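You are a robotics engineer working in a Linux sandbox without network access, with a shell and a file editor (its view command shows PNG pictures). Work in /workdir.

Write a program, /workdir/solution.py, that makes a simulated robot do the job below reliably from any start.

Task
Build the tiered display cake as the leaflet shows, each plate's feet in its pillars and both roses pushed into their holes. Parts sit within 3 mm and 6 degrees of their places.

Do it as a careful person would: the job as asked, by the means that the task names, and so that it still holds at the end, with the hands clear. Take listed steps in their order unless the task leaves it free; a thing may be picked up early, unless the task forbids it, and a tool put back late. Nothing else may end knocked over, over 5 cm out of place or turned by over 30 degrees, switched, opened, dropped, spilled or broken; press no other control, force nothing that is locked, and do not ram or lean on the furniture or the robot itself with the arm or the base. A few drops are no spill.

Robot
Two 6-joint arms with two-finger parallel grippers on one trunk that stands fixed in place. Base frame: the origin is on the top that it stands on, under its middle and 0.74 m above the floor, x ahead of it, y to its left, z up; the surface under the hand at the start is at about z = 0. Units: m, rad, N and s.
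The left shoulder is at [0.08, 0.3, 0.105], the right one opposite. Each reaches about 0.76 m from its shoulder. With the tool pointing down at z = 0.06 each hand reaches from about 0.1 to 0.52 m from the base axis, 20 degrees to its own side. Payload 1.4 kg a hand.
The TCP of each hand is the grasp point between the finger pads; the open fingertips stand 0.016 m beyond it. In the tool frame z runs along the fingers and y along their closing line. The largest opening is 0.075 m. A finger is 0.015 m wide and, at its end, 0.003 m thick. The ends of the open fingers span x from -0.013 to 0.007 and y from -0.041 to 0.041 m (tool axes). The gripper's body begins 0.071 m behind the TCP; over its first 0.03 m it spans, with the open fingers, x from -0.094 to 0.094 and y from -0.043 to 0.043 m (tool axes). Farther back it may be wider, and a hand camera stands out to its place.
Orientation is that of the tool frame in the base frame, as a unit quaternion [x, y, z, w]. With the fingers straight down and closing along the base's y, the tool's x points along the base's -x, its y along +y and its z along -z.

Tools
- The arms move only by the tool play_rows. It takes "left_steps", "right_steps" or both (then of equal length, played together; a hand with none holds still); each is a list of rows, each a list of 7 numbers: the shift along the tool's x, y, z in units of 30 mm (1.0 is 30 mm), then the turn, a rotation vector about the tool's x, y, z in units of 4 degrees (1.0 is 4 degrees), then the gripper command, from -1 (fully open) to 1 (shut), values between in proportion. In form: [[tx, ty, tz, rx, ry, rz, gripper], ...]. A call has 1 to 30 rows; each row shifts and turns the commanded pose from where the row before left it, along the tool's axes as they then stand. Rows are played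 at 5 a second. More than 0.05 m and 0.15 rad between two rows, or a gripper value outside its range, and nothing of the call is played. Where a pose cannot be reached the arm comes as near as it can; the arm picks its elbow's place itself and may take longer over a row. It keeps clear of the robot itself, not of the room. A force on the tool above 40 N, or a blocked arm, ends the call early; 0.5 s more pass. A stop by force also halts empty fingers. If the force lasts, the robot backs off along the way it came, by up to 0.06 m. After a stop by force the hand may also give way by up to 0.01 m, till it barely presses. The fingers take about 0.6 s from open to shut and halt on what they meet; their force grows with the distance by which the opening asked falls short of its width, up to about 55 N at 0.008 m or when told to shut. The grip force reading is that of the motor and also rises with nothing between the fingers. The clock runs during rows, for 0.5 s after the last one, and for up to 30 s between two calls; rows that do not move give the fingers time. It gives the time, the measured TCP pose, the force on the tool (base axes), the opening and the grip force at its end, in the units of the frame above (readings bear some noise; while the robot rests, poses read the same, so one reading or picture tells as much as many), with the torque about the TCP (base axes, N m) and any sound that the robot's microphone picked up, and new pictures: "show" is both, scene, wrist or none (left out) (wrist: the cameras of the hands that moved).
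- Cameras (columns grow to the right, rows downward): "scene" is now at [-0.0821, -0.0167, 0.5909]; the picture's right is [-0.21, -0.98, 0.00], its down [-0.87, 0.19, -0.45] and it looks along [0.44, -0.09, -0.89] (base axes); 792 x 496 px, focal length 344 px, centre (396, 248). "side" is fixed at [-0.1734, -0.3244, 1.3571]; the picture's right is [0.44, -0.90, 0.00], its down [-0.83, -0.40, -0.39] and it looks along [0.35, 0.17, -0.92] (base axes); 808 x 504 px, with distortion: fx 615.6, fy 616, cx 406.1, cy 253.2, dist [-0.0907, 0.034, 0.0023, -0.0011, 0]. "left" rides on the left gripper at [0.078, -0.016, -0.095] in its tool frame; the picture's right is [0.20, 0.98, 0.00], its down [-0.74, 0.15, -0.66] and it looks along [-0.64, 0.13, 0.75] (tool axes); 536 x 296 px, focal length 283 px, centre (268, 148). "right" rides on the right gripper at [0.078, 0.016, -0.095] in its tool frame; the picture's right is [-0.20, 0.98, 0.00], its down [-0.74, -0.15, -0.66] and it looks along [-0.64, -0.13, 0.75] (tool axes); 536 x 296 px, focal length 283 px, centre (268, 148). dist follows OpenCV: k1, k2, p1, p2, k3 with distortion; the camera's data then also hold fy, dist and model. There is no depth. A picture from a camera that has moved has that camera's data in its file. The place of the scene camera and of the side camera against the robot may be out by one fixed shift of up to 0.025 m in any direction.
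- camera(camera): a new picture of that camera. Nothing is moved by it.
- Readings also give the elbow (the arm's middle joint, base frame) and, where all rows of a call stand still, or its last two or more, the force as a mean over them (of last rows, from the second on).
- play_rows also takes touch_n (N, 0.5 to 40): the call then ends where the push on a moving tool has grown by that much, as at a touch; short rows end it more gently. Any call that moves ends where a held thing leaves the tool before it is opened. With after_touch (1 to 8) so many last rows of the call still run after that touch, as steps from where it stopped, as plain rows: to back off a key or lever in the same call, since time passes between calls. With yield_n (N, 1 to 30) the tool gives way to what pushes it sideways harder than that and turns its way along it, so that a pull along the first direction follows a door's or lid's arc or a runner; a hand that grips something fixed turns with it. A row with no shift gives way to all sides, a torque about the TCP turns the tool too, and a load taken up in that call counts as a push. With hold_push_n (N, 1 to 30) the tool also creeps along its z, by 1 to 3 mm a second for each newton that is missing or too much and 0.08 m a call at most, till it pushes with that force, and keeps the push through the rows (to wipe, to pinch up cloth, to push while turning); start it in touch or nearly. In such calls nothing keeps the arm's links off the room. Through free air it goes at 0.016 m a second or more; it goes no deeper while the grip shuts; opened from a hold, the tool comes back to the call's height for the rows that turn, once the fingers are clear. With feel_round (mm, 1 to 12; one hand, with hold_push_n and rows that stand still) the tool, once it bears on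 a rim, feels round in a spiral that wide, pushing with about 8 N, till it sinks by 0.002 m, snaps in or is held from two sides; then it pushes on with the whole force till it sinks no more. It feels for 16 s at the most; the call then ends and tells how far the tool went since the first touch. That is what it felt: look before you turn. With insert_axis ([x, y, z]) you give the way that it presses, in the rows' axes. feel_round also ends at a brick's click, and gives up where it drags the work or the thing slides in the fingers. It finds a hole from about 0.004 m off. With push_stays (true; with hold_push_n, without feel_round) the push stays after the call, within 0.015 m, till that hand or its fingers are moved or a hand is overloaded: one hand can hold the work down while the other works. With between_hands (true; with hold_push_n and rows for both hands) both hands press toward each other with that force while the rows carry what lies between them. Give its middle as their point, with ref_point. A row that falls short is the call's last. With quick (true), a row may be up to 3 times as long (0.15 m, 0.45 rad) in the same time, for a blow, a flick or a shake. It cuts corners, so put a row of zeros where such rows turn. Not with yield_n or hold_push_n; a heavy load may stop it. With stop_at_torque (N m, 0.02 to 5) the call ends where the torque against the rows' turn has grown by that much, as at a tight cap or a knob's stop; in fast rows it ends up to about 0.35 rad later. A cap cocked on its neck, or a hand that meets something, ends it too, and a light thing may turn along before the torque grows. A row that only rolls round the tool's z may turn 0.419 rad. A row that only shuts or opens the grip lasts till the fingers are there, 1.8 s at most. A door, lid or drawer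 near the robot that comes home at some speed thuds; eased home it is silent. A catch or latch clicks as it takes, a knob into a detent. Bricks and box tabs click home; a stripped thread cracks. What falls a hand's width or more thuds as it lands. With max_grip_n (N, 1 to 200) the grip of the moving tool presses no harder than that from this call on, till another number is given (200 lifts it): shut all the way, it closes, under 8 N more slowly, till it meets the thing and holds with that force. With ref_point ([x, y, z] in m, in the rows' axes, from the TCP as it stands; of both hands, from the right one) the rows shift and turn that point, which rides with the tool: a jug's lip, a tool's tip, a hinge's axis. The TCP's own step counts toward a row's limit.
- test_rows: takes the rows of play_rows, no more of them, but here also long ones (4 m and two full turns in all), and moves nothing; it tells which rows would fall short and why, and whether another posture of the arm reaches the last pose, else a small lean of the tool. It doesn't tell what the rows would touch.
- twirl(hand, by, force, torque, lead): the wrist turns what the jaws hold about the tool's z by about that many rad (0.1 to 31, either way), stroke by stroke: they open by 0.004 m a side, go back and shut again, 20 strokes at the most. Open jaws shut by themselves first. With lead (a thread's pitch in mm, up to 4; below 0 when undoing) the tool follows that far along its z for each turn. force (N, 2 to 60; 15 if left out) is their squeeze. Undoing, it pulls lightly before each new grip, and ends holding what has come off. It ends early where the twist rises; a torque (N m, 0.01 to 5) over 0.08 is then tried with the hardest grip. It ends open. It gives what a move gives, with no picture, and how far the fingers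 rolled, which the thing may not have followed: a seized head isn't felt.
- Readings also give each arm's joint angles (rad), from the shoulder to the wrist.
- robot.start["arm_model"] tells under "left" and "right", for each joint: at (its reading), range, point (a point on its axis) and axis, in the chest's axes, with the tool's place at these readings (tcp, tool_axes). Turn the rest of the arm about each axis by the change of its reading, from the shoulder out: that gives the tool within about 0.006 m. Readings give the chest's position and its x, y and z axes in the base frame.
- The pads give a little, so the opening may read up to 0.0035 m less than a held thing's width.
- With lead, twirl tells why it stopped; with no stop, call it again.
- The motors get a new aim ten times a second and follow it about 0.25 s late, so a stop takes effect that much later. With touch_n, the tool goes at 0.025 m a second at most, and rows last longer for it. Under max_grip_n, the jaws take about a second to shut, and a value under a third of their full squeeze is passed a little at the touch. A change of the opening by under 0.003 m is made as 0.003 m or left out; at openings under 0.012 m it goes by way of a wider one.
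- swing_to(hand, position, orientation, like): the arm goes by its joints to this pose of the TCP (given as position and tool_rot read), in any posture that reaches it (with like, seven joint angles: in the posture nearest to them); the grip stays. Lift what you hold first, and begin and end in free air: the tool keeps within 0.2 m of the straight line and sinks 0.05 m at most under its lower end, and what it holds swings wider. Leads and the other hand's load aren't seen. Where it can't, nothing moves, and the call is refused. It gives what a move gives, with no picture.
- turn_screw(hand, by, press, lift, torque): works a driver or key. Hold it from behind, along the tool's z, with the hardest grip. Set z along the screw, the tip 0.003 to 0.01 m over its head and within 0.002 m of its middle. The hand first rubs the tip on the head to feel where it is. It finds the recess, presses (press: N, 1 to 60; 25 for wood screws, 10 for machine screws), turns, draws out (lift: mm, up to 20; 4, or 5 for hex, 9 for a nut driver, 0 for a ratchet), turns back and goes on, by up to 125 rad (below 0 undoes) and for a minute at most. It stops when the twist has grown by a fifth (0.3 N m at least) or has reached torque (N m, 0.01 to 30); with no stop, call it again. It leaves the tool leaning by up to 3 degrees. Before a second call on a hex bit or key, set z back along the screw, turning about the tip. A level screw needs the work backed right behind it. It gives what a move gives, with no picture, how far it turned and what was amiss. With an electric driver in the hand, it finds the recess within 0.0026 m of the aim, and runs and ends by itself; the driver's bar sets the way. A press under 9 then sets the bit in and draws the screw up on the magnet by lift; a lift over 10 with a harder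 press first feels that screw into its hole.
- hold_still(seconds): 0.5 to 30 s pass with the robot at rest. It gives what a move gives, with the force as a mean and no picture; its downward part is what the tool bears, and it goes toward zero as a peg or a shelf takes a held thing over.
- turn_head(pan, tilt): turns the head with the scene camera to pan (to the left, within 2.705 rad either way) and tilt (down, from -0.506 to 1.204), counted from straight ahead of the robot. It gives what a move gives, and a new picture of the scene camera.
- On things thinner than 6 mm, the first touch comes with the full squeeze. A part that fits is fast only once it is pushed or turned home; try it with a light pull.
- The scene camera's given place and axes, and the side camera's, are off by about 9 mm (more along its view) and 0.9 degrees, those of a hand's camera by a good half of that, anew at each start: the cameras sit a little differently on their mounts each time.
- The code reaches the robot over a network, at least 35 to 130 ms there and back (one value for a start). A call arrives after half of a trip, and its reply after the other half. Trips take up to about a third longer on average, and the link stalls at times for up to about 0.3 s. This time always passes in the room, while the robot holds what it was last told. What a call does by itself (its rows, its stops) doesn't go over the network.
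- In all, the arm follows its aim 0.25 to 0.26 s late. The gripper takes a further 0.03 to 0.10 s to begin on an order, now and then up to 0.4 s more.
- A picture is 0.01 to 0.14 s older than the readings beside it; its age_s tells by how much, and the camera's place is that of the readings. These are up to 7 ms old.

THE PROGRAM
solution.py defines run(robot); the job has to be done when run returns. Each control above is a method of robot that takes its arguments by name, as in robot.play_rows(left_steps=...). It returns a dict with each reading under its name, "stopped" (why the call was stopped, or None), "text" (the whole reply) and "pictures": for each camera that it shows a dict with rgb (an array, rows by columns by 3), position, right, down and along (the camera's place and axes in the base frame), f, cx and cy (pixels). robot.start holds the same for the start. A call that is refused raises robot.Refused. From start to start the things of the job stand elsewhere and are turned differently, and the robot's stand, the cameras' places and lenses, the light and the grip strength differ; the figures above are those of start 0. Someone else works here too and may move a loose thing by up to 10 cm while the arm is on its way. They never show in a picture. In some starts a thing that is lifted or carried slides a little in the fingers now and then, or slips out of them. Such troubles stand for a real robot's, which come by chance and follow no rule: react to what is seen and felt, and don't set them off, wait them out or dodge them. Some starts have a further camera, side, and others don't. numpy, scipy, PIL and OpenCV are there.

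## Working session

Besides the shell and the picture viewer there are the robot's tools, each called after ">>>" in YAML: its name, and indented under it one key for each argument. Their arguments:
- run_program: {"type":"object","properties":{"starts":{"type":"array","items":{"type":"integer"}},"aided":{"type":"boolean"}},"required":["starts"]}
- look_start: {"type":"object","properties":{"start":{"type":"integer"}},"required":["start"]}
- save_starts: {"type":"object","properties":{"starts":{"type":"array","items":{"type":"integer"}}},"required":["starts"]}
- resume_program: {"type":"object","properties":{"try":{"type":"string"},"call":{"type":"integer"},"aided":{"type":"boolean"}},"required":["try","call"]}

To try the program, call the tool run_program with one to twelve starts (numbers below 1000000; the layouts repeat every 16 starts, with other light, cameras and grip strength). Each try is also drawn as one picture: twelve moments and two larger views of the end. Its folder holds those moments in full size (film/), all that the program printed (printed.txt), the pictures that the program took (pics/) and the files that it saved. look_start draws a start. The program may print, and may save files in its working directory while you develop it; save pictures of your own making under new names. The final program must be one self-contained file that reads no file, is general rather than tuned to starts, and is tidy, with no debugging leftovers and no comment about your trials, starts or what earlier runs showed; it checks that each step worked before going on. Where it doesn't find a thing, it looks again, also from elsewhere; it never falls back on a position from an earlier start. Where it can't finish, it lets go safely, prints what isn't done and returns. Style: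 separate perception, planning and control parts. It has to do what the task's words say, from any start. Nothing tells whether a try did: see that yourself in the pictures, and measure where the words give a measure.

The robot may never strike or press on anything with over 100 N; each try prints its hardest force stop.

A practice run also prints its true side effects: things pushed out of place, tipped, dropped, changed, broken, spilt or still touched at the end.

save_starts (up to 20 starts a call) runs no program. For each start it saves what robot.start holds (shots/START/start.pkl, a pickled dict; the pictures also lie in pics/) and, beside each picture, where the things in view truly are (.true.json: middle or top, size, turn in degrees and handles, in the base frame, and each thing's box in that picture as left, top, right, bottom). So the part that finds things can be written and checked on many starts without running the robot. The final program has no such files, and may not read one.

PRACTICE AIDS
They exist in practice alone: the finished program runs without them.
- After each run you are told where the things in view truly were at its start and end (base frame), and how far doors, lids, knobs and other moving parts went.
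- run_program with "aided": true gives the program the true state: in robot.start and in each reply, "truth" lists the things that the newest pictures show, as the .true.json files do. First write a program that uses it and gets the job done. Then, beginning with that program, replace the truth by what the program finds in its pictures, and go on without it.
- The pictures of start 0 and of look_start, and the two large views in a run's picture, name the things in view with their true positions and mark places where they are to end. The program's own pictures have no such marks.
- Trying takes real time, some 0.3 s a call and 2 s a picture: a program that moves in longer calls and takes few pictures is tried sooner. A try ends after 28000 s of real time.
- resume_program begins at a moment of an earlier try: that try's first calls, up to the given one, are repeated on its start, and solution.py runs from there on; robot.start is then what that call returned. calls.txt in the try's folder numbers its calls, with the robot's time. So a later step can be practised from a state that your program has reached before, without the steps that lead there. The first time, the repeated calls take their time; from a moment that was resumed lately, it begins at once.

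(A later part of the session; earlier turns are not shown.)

View /tmp/z.png

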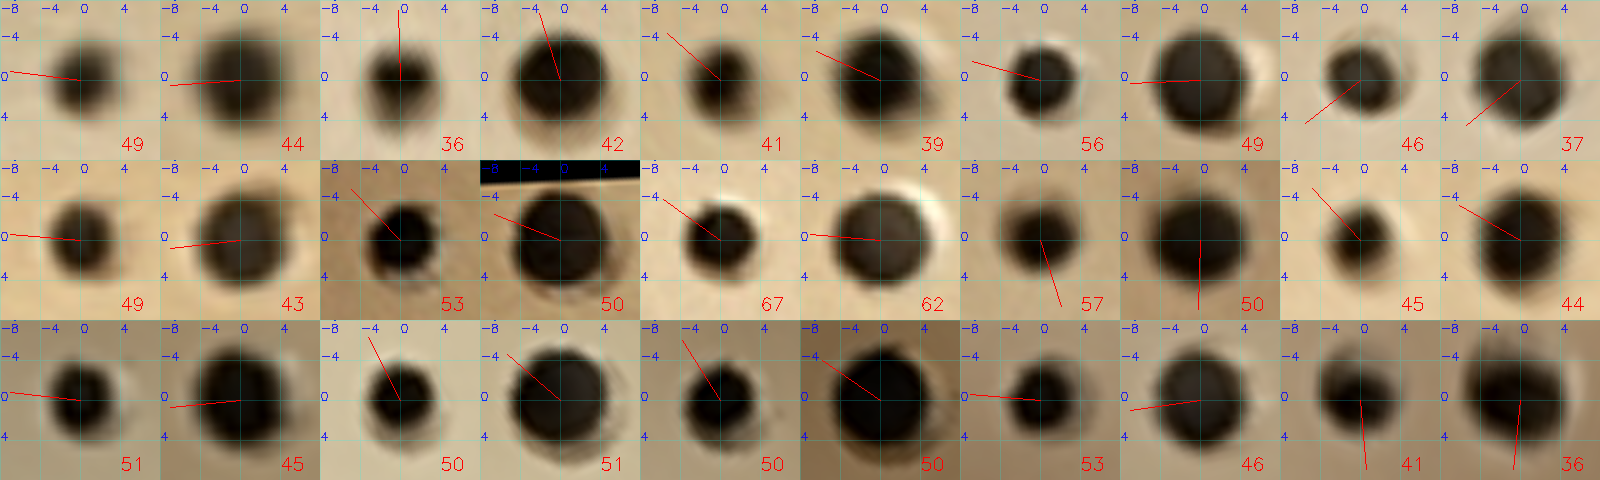

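```bash
cd /workdir; ls; ls dev src runs; cat src/a_geometry.py
```

```text
dev
pics
runs
shots
solution.py
src
start0
dev:
base.py
cal1.py
cal2.py
cal3.py
dry.py
kin.py
mont.py
p1.py
p2.py
p3.py
p4.py

runs:
002_start1
003_start0
004_start10
004_start11
004_start7
005_start7
006_start7

src:
a_geometry.py
"""Builds the tiered display cake with a two-armed robot.

The file has five parts: geometry (the robot's and the parts' shapes), perception,
planning, control, and the job itself, which follows the leaflet's steps.
"""
from dataclasses import dataclass, field, replace

import cv2
import numpy as np
from scipy import ndimage
from scipy.optimize import least_squares
from scipy.spatial.transform import Rotation

# ======================================================================================
# Geometry
# ======================================================================================

DEG = np.pi / 180
MM = 1e-3
UP = np.array([0.0, 0.0, 1.0])
HANDS = ("left", "right")


def norm(v):
    return np.linalg.norm(v, axis=-1)


def unit(v):
    v = np.asarray(v, float)
    return v / np.maximum(norm(v), 1e-12)[..., None]


def wrap(angle, period=2 * np.pi):
    return (angle + period / 2) % period - period / 2


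def rot(vector):
    return Rotation.from_rotvec(vector).as_matrix()


def rotvec(matrix):
    return Rotation.from_matrix(matrix).as_rotvec()


def turn(axis, angle):
    """Rotation matrices about a coordinate axis (0, 1 or 2) for any array of angles."""
    angle = np.asarray(angle, float)
    i, j = (axis + 1) % 3, (axis + 2) % 3
    out = np.zeros(angle.shape + (3, 3))
    out[..., axis, axis] = 1
    out[..., i, i] = out[..., j, j] = np.cos(angle)
    out[..., j, i] = np.sin(angle)
    out[..., i, j] = -np.sin(angle)
    return out


def pose(rotation=np.eye(3), position=(0.0, 0.0, 0.0)):
    rotation, position = np.asarray(rotation, float), np.asarray(position, float)
    out = np.zeros(np.broadcast_shapes(rotation.shape[:-2], position.shape[:-1]) + (4, 4))
    out[..., :3, :3], out[..., :3, 3], out[..., 3, 3] = rotation, position, 1
    return out


def shift(vector):
    return pose(position=vector)


def inverse(frame):
    back = np.swapaxes(frame[..., :3, :3], -1, -2)
    return pose(back, -(back @ frame[..., :3, 3:])[..., 0])


def apply(frame, points):
    return points @ np.swapaxes(frame[..., :3, :3], -1, -2) + frame[..., None, :3, 3]


def nudge(frame, step):
    """The frame shifted and turned about its own origin by a 6-vector in outer axes."""
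    return pose(rot(step[3:6]) @ frame[:3, :3], frame[:3, 3] + step[:3])


def gap(start, goal):
    """The 6-vector that nudges one frame onto another."""
    return np.r_[goal[:3, 3] - start[:3, 3], rotvec(goal[:3, :3] @ start[:3, :3].T)]


def axis_frame(axis, origin):
    """A frame whose z is the axis and whose y is level."""
    axis = unit(axis)
    azimuth, tilt = np.arctan2(axis[..., 1], axis[..., 0]), np.arccos(np.clip(axis[..., 2], -1, 1))
    return pose(turn(2, azimuth) @ turn(1, tilt), origin)


def ring(radius, height, angles):
    return np.stack(np.broadcast_arrays(radius * np.cos(angles), radius * np.sin(angles), height), -1)


def grid(*axes):
    """Every combination of the given values, as one flat array for each axis."""
    return [a.ravel() for a in np.meshgrid(*axes, indexing="ij")]


class ArmModel:
    """Kinematics and bulk of one arm, with the corrections that calibration finds."""

    LOW = np.array([-2.58, -1.535, 0.035, -1.535, -1.535, -2.059])
    HIGH = np.array([2.58, 2.059, 3.054, 1.535, 1.535, 2.059])
    SHOULDER = np.array([0.02, 0.0, 0.0])
    UPPER = np.array([0.0, 0.0, 0.264])
    FORE = np.array([0.245, 0.0, 0.06])
    LINK = np.array([0.074, 0.0, 0.0])
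    TOOL = pose([[0, 0, 1], [0, 1, 0], [-1, 0, 0]], [0.1663, 0.0, -0.044])
    # Spheres (x, z, radius in mm) that fill one finger, in tool axes.
    FINGER = MM * np.array(
        [(-4, 11, 2), (2, 11, 2), (-9, 5, 2), (3, 5, 2), (-14, 0, 2.5), (-5, 0, 2.5), (3, -3, 2.5)]
        + [(x, -12, 3) for x in (-24, -11, 2)] + [(x, -24, 4) for x in (-34, -22, -10, 2)]
        + [(x, -38, 7) for x in (-46, -30, -15, 0)] + [(x, -59, 11) for x in (-84, -64, -44, -23, -2)])

    def __init__(self, hand):
        self.side = 1 if hand == "left" else -1
        self.nominal_base = shift([0.06, 0.3 * self.side, 0.105])
        self.base = self.nominal_base
        self.offsets = np.zeros(6)
        self.mount = np.eye(4)
        lens_y = -17 * self.side
        body = [(x, y, -79, 13) for x in (-81, -56, -31, -6) for y in (-29, 0, 29)]
        body += [(-44, 0, z, 31) for z in (-115, -140, -165, -190)]
        body += [(x, lens_y * (x + 44) / 130, -122, 8) for x in (-5, 12, 29, 46, 63)]
        body += [(87, lens_y + y, -108, 18) for y in (-11, 11)]
        links = [[(0, 0, -70, 48), (10, 0, -10, 55)],
                 [(0, 0, z, 42) for z in (55, 100, 145, 190)] + [(0, 0, 255, 54)],
                 [(25, 0, 45, 48)] + [(x, 0, 60, 35) for x in (80, 120, 160, 200)] + [(245, 0, 60, 42)],
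                 [(35, 0, 15, 36), (74, 0, 66, 41)], body]
        self.links = [MM * np.array(spheres, float) for spheres in links]
        self.radii = np.concatenate([s[:, 3] for s in self.links] + [self.FINGER[:, 2]] * 2)
        self.group = np.repeat(np.arange(6), [len(s) for s in self.links] + [2 * len(self.FINGER)])

    def joints(self, angles):
        """The six joint angles in this model's convention, from the seven that are read."""
        s = -self.side
        return np.array([s * angles[0], angles[1], angles[3], angles[4],
                         -s * (angles[5] - np.pi / 2), s * angles[6]])

    def frames(self, q, nominal=False):
        q = np.asarray(q) + (0 if nominal else self.offsets)
        waist = (self.nominal_base if nominal else self.base) @ pose(turn(2, q[..., 0]))
        upper = waist @ pose(turn(1, q[..., 1]), self.SHOULDER)
        fore = upper @ pose(turn(1, q[..., 2] - np.pi / 2), self.UPPER)
        link = fore @ pose(turn(1, q[..., 3]), self.FORE)
        tool = link @ pose(turn(2, q[..., 4]) @ turn(0, q[..., 5]), self.LINK) @ self.TOOL
        return waist, upper, fore, link, tool

    def tool(self, q, nominal=False):
        return self.frames(q, nominal)[-1]

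    def solve(self, tool, nominal=False):
        """Joint readings that put the tool at the given poses; NaN where out of reach."""
        wrist = inverse(self.nominal_base if nominal else self.base) @ tool @ inverse(self.TOOL)
        x, y, z = np.moveaxis(wrist[..., :3, 3], -1, 0)
        waist = np.arctan2(y, x)
        rest = turn(2, -waist) @ wrist[..., :3, :3]
        yaw = np.arcsin(np.clip(rest[..., 1, 0], -1, 1))
        pitch = np.arctan2(-rest[..., 2, 0], rest[..., 0, 0])
        rest = turn(2, -yaw) @ turn(1, -pitch) @ rest
        roll = np.arctan2(rest[..., 2, 1], rest[..., 1, 1])
        out = np.hypot(x, y) - self.SHOULDER[0] - self.LINK[0] * np.cos(pitch)
        high = z + self.LINK[0] * np.sin(pitch)
        a, b = norm(self.UPPER), norm(self.FORE)
        cosine = (out ** 2 + high ** 2 - a * a - b * b) / (2 * a * b)
        bend = np.arccos(np.where(np.abs(cosine) < 1, cosine, np.nan))
        shoulder = np.arctan2(out, high) - np.arctan2(b * np.sin(bend), a + b * np.cos(bend))
        elbow = bend + np.arctan2(self.FORE[2], self.FORE[0])
        q = np.stack([waist, shoulder, elbow, wrap(pitch - shoulder - elbow + np.pi / 2), yaw, roll], -1)
        return q - (0 if nominal else self.offsets)

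    def slack(self, q):
        """How far (rad) the joints are from their limits and from a stretched elbow."""
        room = np.minimum(np.minimum(q - self.LOW, self.HIGH - q).min(-1), q[..., 2] - 0.5)
        return np.nan_to_num(room, nan=-1.0)

    def jacobian(self, q):
        here = self.tool(q)
        return np.array([gap(here, there) for there in self.tool(q + 1e-5 * np.eye(6))]).T / 1e-5

    def finger_centres(self, width):
        x, z, radius = self.FINGER.T
        return np.concatenate([np.c_[x, s * (width / 2 + radius), z] for s in (1, -1)])

    def spheres(self, q, width):
        frames = self.frames(q)
        parts = [apply(frame, link[:, :3]) for frame, link in zip(frames, self.links)]
        return np.concatenate(parts + [apply(frames[-1], self.finger_centres(width))], -2)
```

```bash
cd /workdir; cat dev/base.py; cat dev/cal3.py; cat dev/mont.py
```

```text
import numpy as np, pickle, time, os
from scipy.spatial.transform import Rotation as Rot
np.set_printoptions(precision=4,suppress=True,linewidth=200)
def rotv(v): return Rot.from_rotvec(v).as_matrix()
def logr(R): return Rot.from_matrix(R).as_rotvec()
def T(R=np.eye(3),p=(0,0,0)):
    M=np.eye(4); M[:3,:3]=R; M[:3,3]=p; return M
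def unit(v): v=np.asarray(v,float); return v/np.linalg.norm(v)
def Rx(a): c,s=np.cos(a),np.sin(a); return np.array([[1,0,0],[0,c,-s],[0,s,c]])
def Ry(a): c,s=np.cos(a),np.sin(a); return np.array([[c,0,s],[0,1,0],[-s,0,c]])
def Rz(a): c,s=np.cos(a),np.sin(a); return np.array([[c,-s,0],[s,c,0],[0,0,1]])
D=np.pi/180
BASE={'left':np.array([.06,.3,.1049]),'right':np.array([.06,-.3,.1049])}
LO=np.array([-2.58,-1.535,0.035,-1.535,-1.535,-2.059]);HI=np.array([3.01,2.059,3.054,1.535,1.535,2.059])
def canon(h,j):
    s=-1 if h=='left' else 1
    return np.array([s*j[0],j[1],j[3],j[4],-s*(j[5]-np.pi/2),s*j[6]])
TOOL=np.array([[0,0,1.],[0,1,0],[-1,0,0]])
def fk(h,q,full=False):
    R=Rz(q[0]); p1=BASE[h]+R@[.02,0,0]
    R=R@Ry(q[1]); p2=p1+R@[0,0,.264]
    R=R@Ry(q[2]-np.pi/2); p3=p2+R@[.245,0,.06]
    R=R@Ry(q[3]); p4=p3+R@[.074,0,0]
    R=R@Rz(q[4])@Rx(q[5]); p=p4+R@[.1663,0,-.044]
    M=T(R@TOOL,p)
    return (M,[p1,p2,p3,p4]) if full else M
def ik(h,M):
    R=M[:3,:3]@TOOL.T; w=M[:3,3]-R@[.1663,0,-.044]-BASE[h]
    q0=np.arctan2(w[1],w[0]); Q=Rz(-q0)@R
    q4=np.arcsin(np.clip(Q[1,0],-1,1)); pit=np.arctan2(-Q[2,0],Q[0,0])
    X=Rz(-q4)@Ry(-pit)@Q; q5=np.arctan2(X[2,1],X[1,1])
    r=np.hypot(w[0],w[1])-.02-.074*np.cos(pit); z=w[2]+.074*np.sin(pit)
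    a,b=.264,np.hypot(.245,.06); c=(r*r+z*z-a*a-b*b)/(2*a*b)
    if abs(c)>1: return None
    e=np.arccos(c); q1=np.arctan2(r,z)-np.arctan2(b*np.sin(e),a+b*np.cos(e))
    q2=e+np.arctan2(.06,.245); q3=(pit-q1-q2+np.pi/2+np.pi)%(2*np.pi)-np.pi
    return np.array([q0,q1,q2,q3,q4,q5])
def margin(q): return -9 if q is None else min((q-LO).min(),(HI-q).min())
def down(yaw=0,pitch=0):
    return Rz(yaw)@Ry(-pitch)@np.array([[-1.,0,0],[0,1,0],[0,0,-1]])
class Bot:
    def __init__(s,robot):
        s.r=robot; s.last=robot.start; s.log=[]
        s.cmd={h:s.pose(h) for h in BASE}; s.g={h:(-1. if s.last[h+'_width']>.07 else 1.) for h in BASE}
    def pose(s,h,o=None):
        o=o or s.last
        return T(Rot.from_quat(o[h+'_tool_rot']).as_matrix(),o[h+'_position'])
    def q(s,h): return canon(h,s.last[h+'_joint angles'])
    def rows(s,h,Ms):
        out=[]
        for M in Ms:
            d=np.linalg.inv(s.cmd[h])@M; s.cmd[h]=M
            out.append([*map(float,d[:3,3]/.03),*map(float,logr(d[:3,:3])/(4*D)),float(s.g[h])])
        return out
    def play(s,h,Ms,**kw):
        rows=s.rows(h,Ms)
        for i in range(0,len(rows),30):
            s.last=s.r.play_rows(**{h+'_steps':rows[i:i+30]},**kw)
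            if s.last['stopped']: print('STOP',s.last['stopped']); break
        return s.last
    def line(s,h,M,step=.02,hold=0,**kw):
        A=s.cmd[h]; w=logr(A[:3,:3].T@M[:3,:3]); d=M[:3,3]-A[:3,3]
        n=int(max(np.linalg.norm(d)/step,np.linalg.norm(w)/.1))+1
        return s.play(h,[T(A[:3,:3]@rotv(w*k/n),A[:3,3]+d*k/n) for k in range(1,n+1)]+[M]*hold,**kw)
    def joint(s,h,M,hold=0,**kw):
        a,b=ik(h,s.cmd[h]),ik(h,M); assert margin(b)>0,b
        n=1
        while True:
            Ms=[fk(h,a+(b-a)*k/n) for k in range(n+1)]
            if all(np.linalg.norm(x[:3,3]-y[:3,3])<.035 and np.linalg.norm(logr(x[:3,:3].T@y[:3,:3]))<.13 for x,y in zip(Ms,Ms[1:])): break
            n+=1
        return s.play(h,Ms[1:]+[M]*hold,**kw)
    def grip(s,h,g,n=1,**kw):
        s.g[h]=g; return s.play(h,[s.cmd[h]]*n,**kw)
    def rep(s,h,tag=''):
        M=s.pose(h);C=s.cmd[h]; qc=ik(h,C)
        print(tag,'t',s.last['t'],'p',M[:3,3],'dp',(M[:3,3]-C[:3,3])*1e3,'dr',(logr(M[:3,:3]@C[:3,:3].T)/D).round(2),'dq',((s.q(h)-qc)/D).round(2),'F',s.last[h+'_wrist_force'],'w',s.last[h+'_width'],s.last[h+'_grasp_force'])
    def snap(s,c,tag=''):
        o=s.r.camera(camera=c); s.log.append(dict(tag=tag,cam=c,pic=o['pictures'][c],o={k:v for k,v in o.items() if k!='pictures'},last={k:v for k,v in s.last.items() if k!='pictures'},cmd=dict(s.cmd))); return o
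    def save(s): pickle.dump(s.log,open('log.pkl','wb'))
__name__='x'
exec(open('/workdir/dev/cal1.py').read())
res=pickle.load(open('/tmp/cal.pkl','rb'))
CAL={}
def readM(o,h): return T(Rot.from_quat(o[h+'_tool_rot']).as_matrix(),o[h+'_position'])
for run,out in res.items():
  for h in BASE:
    O=[o for o in out if o['h']==h and o['rms']<.2 and abs(o['R']-.0941)<.0006]
    for o in O: o['M']=readM(o['last'],h); o['q']=ik(h,o['M'])
    Xs=[np.linalg.inv(o['M'])@T(p=(.31,-.05,.064))@o['C0'] for o in O]; X=T(Rot.from_matrix([x[:3,:3] for x in Xs]).mean().as_matrix(),np.mean([x[:3,3] for x in Xs],0))
    def tool(x,q,h=h): return T(rotv([x[14],x[15],0]),x[11:14])@fk(h,q+np.r_[x[6:11],0])
    def f(x):
        r=[]
        for o in O:
            C=tool(x,o['q'])@pert(X,x[:6]); Ct=T(p=[.31,-.05,.064])@o['C']
            r.append(np.r_[(C-Ct)[:3,3]*1e3,logr(Ct[:3,:3].T@C[:3,:3])/D*3])
        return np.r_[np.ravel(r),x*30]
    x=lsq(f,np.zeros(16)).x
    CAL[run[14:],h]=(lambda o,x=x,tool=tool,h=h:tool(x,ik(h,readM(o,h))),pert(X,x[:6]),X)
def ortho(rgb,C,O,u,v,ur,vr,s,gam=.55,grid=.01):
    U,V=np.meshgrid(np.arange(*ur,1/s),np.arange(*vr,1/s))
    p=proj(C,O+U[...,None]*u+V[...,None]*v).astype(np.float32)
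    im=(255*(cv2.remap(rgb,p[...,0],p[...,1],cv2.INTER_CUBIC)/255)**gam).astype('uint8')
    ov=im.copy()
    for k in np.arange(np.ceil(ur[0]/grid),ur[1]/grid):
        X=int((k*grid-ur[0])*s); cv2.line(ov,(X,0),(X,9999),(0,255,255),1); cv2.putText(im,str(int(round(k*grid*1e3))),(X,12),0,.4,(0,0,255))
    for k in np.arange(np.ceil(vr[0]/grid),vr[1]/grid):
        Y=int((k*grid-vr[0])*s); cv2.line(ov,(0,Y),(9999,Y),(0,255,255),1); cv2.putText(im,str(int(round(k*grid*1e3))),(0,Y),0,.4,(0,0,255))
    return cv2.addWeighted(im,.8,ov,.2,0)
import sys
from PIL import Image,ImageDraw
def mont(fs,cols,out='/tmp/z.png',scale=1):
    ims=[Image.open(f).convert('RGB') if isinstance(f,str) else Image.fromarray(f) for f in fs]
    ims=[i.resize((int(i.width*scale),int(i.height*scale)),Image.LANCZOS) for i in ims]
    w=max(i.width for i in ims);h=max(i.height for i in ims)
    W=Image.new('RGB',(w*cols,h*((len(ims)+cols-1)//cols)))
    for k,i in enumerate(ims):
        if isinstance(fs[k],str): ImageDraw.Draw(i).text((2,2),fs[k].split('/')[-1],fill=(255,255,0))
        W.paste(i,(k%cols*w,k//cols*h))
    W.save(out)
if __name__=='__main__': mont(sys.argv[3:],int(sys.argv[1]),scale=float(sys.argv[2]))
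```

View /workdir/start0/pics/000_scene.png

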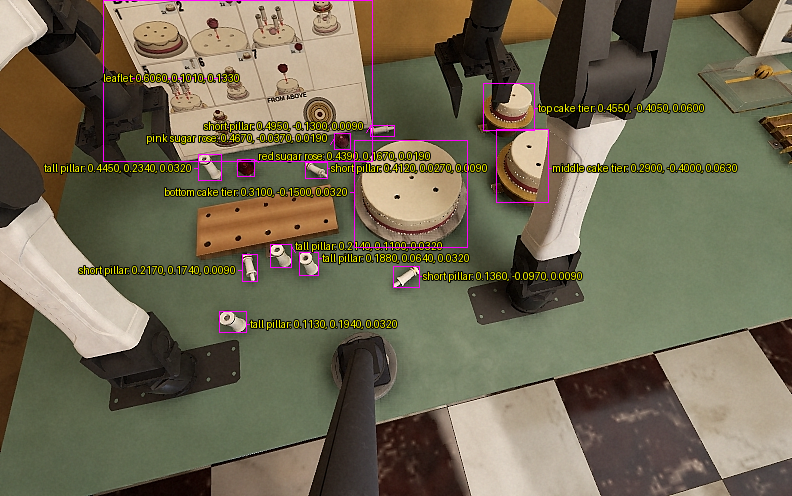

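```bash
cd /workdir; ls runs/005_start7/pics runs/006_start7/pics shots/0 shots/0/pics; cat dev/cal1.py; cat shots/7/pics/*scene*.true.json | head -c 5000
```

```text
runs/005_start7/pics:
000_left.json
000_left.png
000_right.json
000_right.png
000_scene.json
000_scene.png
000_side.json
000_side.png
003_scene.json
003_scene.png
006_left.json
006_left.png
011_left.json
011_left.png
016_left.json
016_left.png
021_left.json
021_left.png
027_left.json
027_left.png
033_right.json
033_right.png
038_right.json
038_right.png
044_right.json
044_right.png
049_left.json
049_left.png
050_scene.json
050_scene.png
052_left.json
052_left.png
053_scene.json
053_scene.png
055_left.json
055_left.png
056_scene.json
056_scene.png
059_left.json
059_left.png
060_scene.json
060_scene.png

runs/006_start7/pics:
000_left.json
000_left.png
000_right.json
000_right.png
000_scene.json
000_scene.png
000_side.json
000_side.png
006_left.json
006_left.png
008_left.json
008_left.png
010_left.json
010_left.png
013_left.json
013_left.png
015_left.json
015_left.png
017_left.json
017_left.png
022_right.json
022_right.png
025_right.json
025_right.png
027_right.json
027_right.png
029_right.json
029_right.png
031_right.json
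031_right.png
034_right.json
034_right.png
039_left.json
039_left.png
040_scene.json
040_scene.png
042_left.json
042_left.png
045_left.json
045_left.png
046_scene.json
046_scene.png
048_left.json
048_left.png
052_left.json
052_left.png
053_scene.json
053_scene.png
055_left.json
055_left.png
059_left.json
059_left.png
060_scene.json
060_scene.png
062_left.json
062_left.png

shots/0:
pics
start.pkl

shots/0/pics:
000_left.json
000_left.png
000_left.true.json
000_right.json
000_right.png
000_right.true.json
000_scene.json
000_scene.png
000_scene.true.json
000_side.json
000_side.png
000_side.true.json
exec(open('/workdir/dev/base.py').read())
import cv2,sys,itertools
from scipy import ndimage as ni
from scipy.optimize import least_squares as lsq
def camT(p): return T(Rot.from_matrix(np.c_[p['right'],p['down'],p['along']]).as_matrix(),p['position'])
def proj(C,P,f=282.8):
    Q=(P-C[:3,3])@C[:3,:3]; return Q[...,:2]/Q[...,2:]*f+[267.5,147.5]
def holes(rgb):
    g=rgb[...,0].astype(np.float32)
    bg=cv2.morphologyEx(cv2.GaussianBlur(g,(0,0),1),cv2.MORPH_CLOSE,cv2.getStructuringElement(cv2.MORPH_ELLIPSE,(31,31)))
    r=g/np.maximum(bg,1); n,lab,st,c=cv2.connectedComponentsWithStats(((r<.6)&(bg>110)).astype(np.uint8))
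    out=[]
    for i in range(1,n):
        if not 12<st[i,4]<700: continue
        m=ni.binary_dilation(lab==i,iterations=2); ring=ni.binary_dilation(m,iterations=4)&~ni.binary_dilation(m,iterations=2)
        if r[ring].min()<.8: continue
        if st[i,0]<2 or st[i,1]<2: continue
        w=np.clip((.8-r)/.4,0,1)*m; y,x=ni.center_of_mass(w); out.append((x,y,w.sum()))
    return np.array(out)
def pert(C,x): return C@T(rotv(x[3:]),x[:3])
a=.0368
H=np.array([[0,0,0],[a,a,0],[-a,a,0],[-a,-a,0],[a,-a,0]])
def rim(C,g,R,w):
    t=np.linspace(0,2*np.pi,120,endpoint=False); u=np.c_[np.cos(t),np.sin(t),0*t]
    far=((u*R-C[:3,3])*u).sum(1)>0.005
    p=proj(C,u*R); tg=proj(C,np.c_[np.cos(t+.01),np.sin(t+.01),0*t]*R)-p; n=np.c_[tg[:,1],-tg[:,0]]; n/=np.linalg.norm(n,axis=1)[:,None]
    n*=np.sign(((proj(C,u*R*1.01)-p)*n).sum(1))[:,None]
    s=np.arange(-w,w+.01,.25); q=p[:,None]+s[None,:,None]*n[:,None]
    v=ni.map_coordinates(g,[q[...,1],q[...,0]],order=1,cval=np.nan); d=-ni.gaussian_filter1d(v,3,axis=1,order=1)*4
    ok=far&np.isfinite(d).all(1); d=np.nan_to_num(d); k=d.argmax(1); ok&=(d.max(1)>10)&(k>2)&(k<len(s)-3)
    return q[np.arange(len(t)),k][ok]
def back(C,p):
    d=np.c_[(p-[267.5,147.5])/282.8,np.ones(len(p))]@C[:3,:3].T; return C[:3,3]-d*(C[2,3]/d[:,2:])
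def rimres(C,e,R):
    P=back(C,e); P=P/np.linalg.norm(P,axis=1)[:,None]*R; p=proj(C,P); tg=proj(C,P@Rz(.001).T)-p; tg/=np.linalg.norm(tg,axis=1)[:,None]
    return (e-p)[:,0]*tg[:,1]-(e-p)[:,1]*tg[:,0]
if __name__=='__main__':
  res={}
  for run in sys.argv[1:]:
    L=[l for l in pickle.load(open(run+'/log.pkl','rb')) if l['tag']=='cal']; out=[]
    for l in L:
        C0=T(p=(-.31,.05,-.064))@camT(l['pic']); d=holes(l['pic']['rgb'])
        if len(d)<4: continue
        p=proj(C0,H); best=None
        for i in range(5):
            for j in range(len(d)):
                sh=d[j,:2]-p[i]
                if np.hypot(*sh)>45: continue
                e=np.linalg.norm((p+sh)[:,None]-d[None,:,:2],axis=2); sc=np.minimum(e.min(1),22).sum()
                if best is None or sc<best[0]: best=(sc,e)
        if best is None: continue
        e=best[1]; ok=e.min(1)<22; j=e.argmin(1)
        if ok.sum()<4: continue
        hp,hd=H[ok],d[j[ok],:2]
        r=lsq(lambda x:(proj(pert(C0,x),hp)-hd).ravel(),np.zeros(6),x_scale=.01); C=pert(C0,r.x)
        g=l['pic']['rgb'][...,0].astype(float); R=.095
        for w in(12,4):
            ed=rim(C,g,R,w)
            r=lsq(lambda x:np.r_[3*(proj(pert(C,x[:6]),hp)-hd).ravel(),rimres(pert(C,x[:6]),ed,x[6])],np.r_[np.zeros(6),R],x_scale=.01,loss='cauchy',f_scale=.5); C=pert(C,r.x[:6]); R=r.x[6]
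        out.append(dict(h=l['cam'],C0=C0,C=C,R=R,hp=hp,hd=hd,ed=ed,last=l['last'],cmd=l['cmd'],rms=np.median(abs(r.fun)),ha=d[j[ok],2]))
    print(run,len(out),np.median([o['R'] for o in out]),np.std([o['R'] for o in out]),np.median([o['rms'] for o in out]))
    for h in BASE:
        E=np.array([np.r_[(o['C']-o['C0'])[:3,3]*1e3,logr(o['C0'][:3,:3].T@o['C'][:3,:3])/D] for o in out if o['h']==h]); print(h,len(E),np.median(E,0).round(1),E.std(0).round(1))
    res[run]=out
  pickle.dump(res,open('/tmp/cal.pkl','wb'))
{"time_s": 0.0, "things": [{"name": "middle cake tier", "centre": [0.29, -0.3, 0.063], "size": [0.156, 0.156, 0.055], "yaw": -90.0, "tilt": 0, "foot_top_z": [0.035, 0.09], "box": [569, 260, 676, 352]}, {"name": "top cake tier", "centre": [0.455, -0.305, 0.06], "size": [0.11, 0.11, 0.049], "yaw": -90.0, "tilt": 0, "foot_top_z": [0.035, 0.084], "box": [574, 203, 637, 254]}, {"name": "tall pillar", "centre": [0.421, 0.132, 0.032], "size": [0.022, 0.022, 0.063], "yaw": 97.0, "tilt": 0, "foot_top_z": [0.0, 0.063], "box": [372, 207, 384, 233]}, {"name": "short pillar", "centre": [0.201, 0.188, 0.009], "size": [0.018, 0.018, 0.053], "yaw": 178.0, "tilt": 91, "foot_top_z": [0.0, 0.018], "box": [306, 314, 337, 328]}, {"name": "tall pillar", "centre": [0.156, 0.184, 0.032], "size": [0.022, 0.022, 0.063], "yaw": -37.0, "tilt": 0, "foot_top_z": [0.0, 0.063], "box": [304, 326, 324, 352]}, {"name": "short pillar", "centre": [0.148, 0.28, 0.009], "size": [0.018, 0.018, 0.053], "yaw": -130.0, "tilt": 91, "foot_top_z": [0.0, 0.018], "box": [243, 332, 275, 357]}, {"name": "tall pillar", "centre": [0.421, 0.295, 0.011], "size": [0.022, 0.022, 0.063], "yaw": -104.0, "tilt": 91, "foot_top_z": [-0.005, 0.026], "box": [293, 206, 315, 231]}, {"name": "short pillar", "centre": [0.438,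 0.342, 0.009], "size": [0.018, 0.018, 0.053], "yaw": 163.0, "tilt": 91, "foot_top_z": [-0.002, 0.02], "box": [272, 205, 295, 218]}, {"name": "tall pillar", "centre": [0.425, 0.201, 0.032], "size": [0.022, 0.022, 0.063], "yaw": 160.0, "tilt": 0, "foot_top_z": [0.0, 0.063], "box": [338, 202, 352, 228]}, {"name": "short pillar", "centre": [0.168, 0.109, 0.009], "size": [0.018, 0.018, 0.053], "yaw": -86.0, "tilt": 91, "foot_top_z": [0.0, 0.018], "box": [355, 331, 369, 364]}, {"name": "pink sugar rose", "centre": [0.249, 0.461, 0.019], "size": [0.035, 0.035, 0.037], "yaw": -154.0, "tilt": 0, "foot_top_z": [0.0, 0.037]}, {"name": "red sugar rose", "centre": [0.406, 0.269, 0.013], "size": [0.035, 0.035, 0.037], "yaw": -156.0, "tilt": 54, "foot_top_z": [-0.016, 0.041], "box": [302, 219, 319, 235]}, {"name": "leaflet", "centre": [0.59, 0.172, 0.133], "size": [0.42, 0.193, 0.265], "yaw": -84.0, "tilt": 0, "foot_top_z": [0.0, 0.265], "box": [274, 49, 482, 207]}, {"name": "bottom cake tier", "centre": [0.31, -0.05, 0.032], "size": [0.23, 0.23, 0.064], "yaw": -90.0, "tilt": 0, "foot_top_z": [0.0, 0.064], "box": [402, 228, 529, 348]}]}
```

```bash
cd /workdir; python3 dev/mont.py 3 1 runs/005_start7/pics/0{06,11,16,21,27}_left.png runs/005_start7/pics/0{33,38,44}_right.png runs/005_start7/pics/0{49,52,55,59}_left.png; cp /tmp/z.png /tmp/z1.png; python3 dev/mont.py 4 0.6 shots/{0,1,2,3,4,5,6,7,8,9,10,11,12,13,14,15}/pics/000_scene.png
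```

```text
(no output)
```

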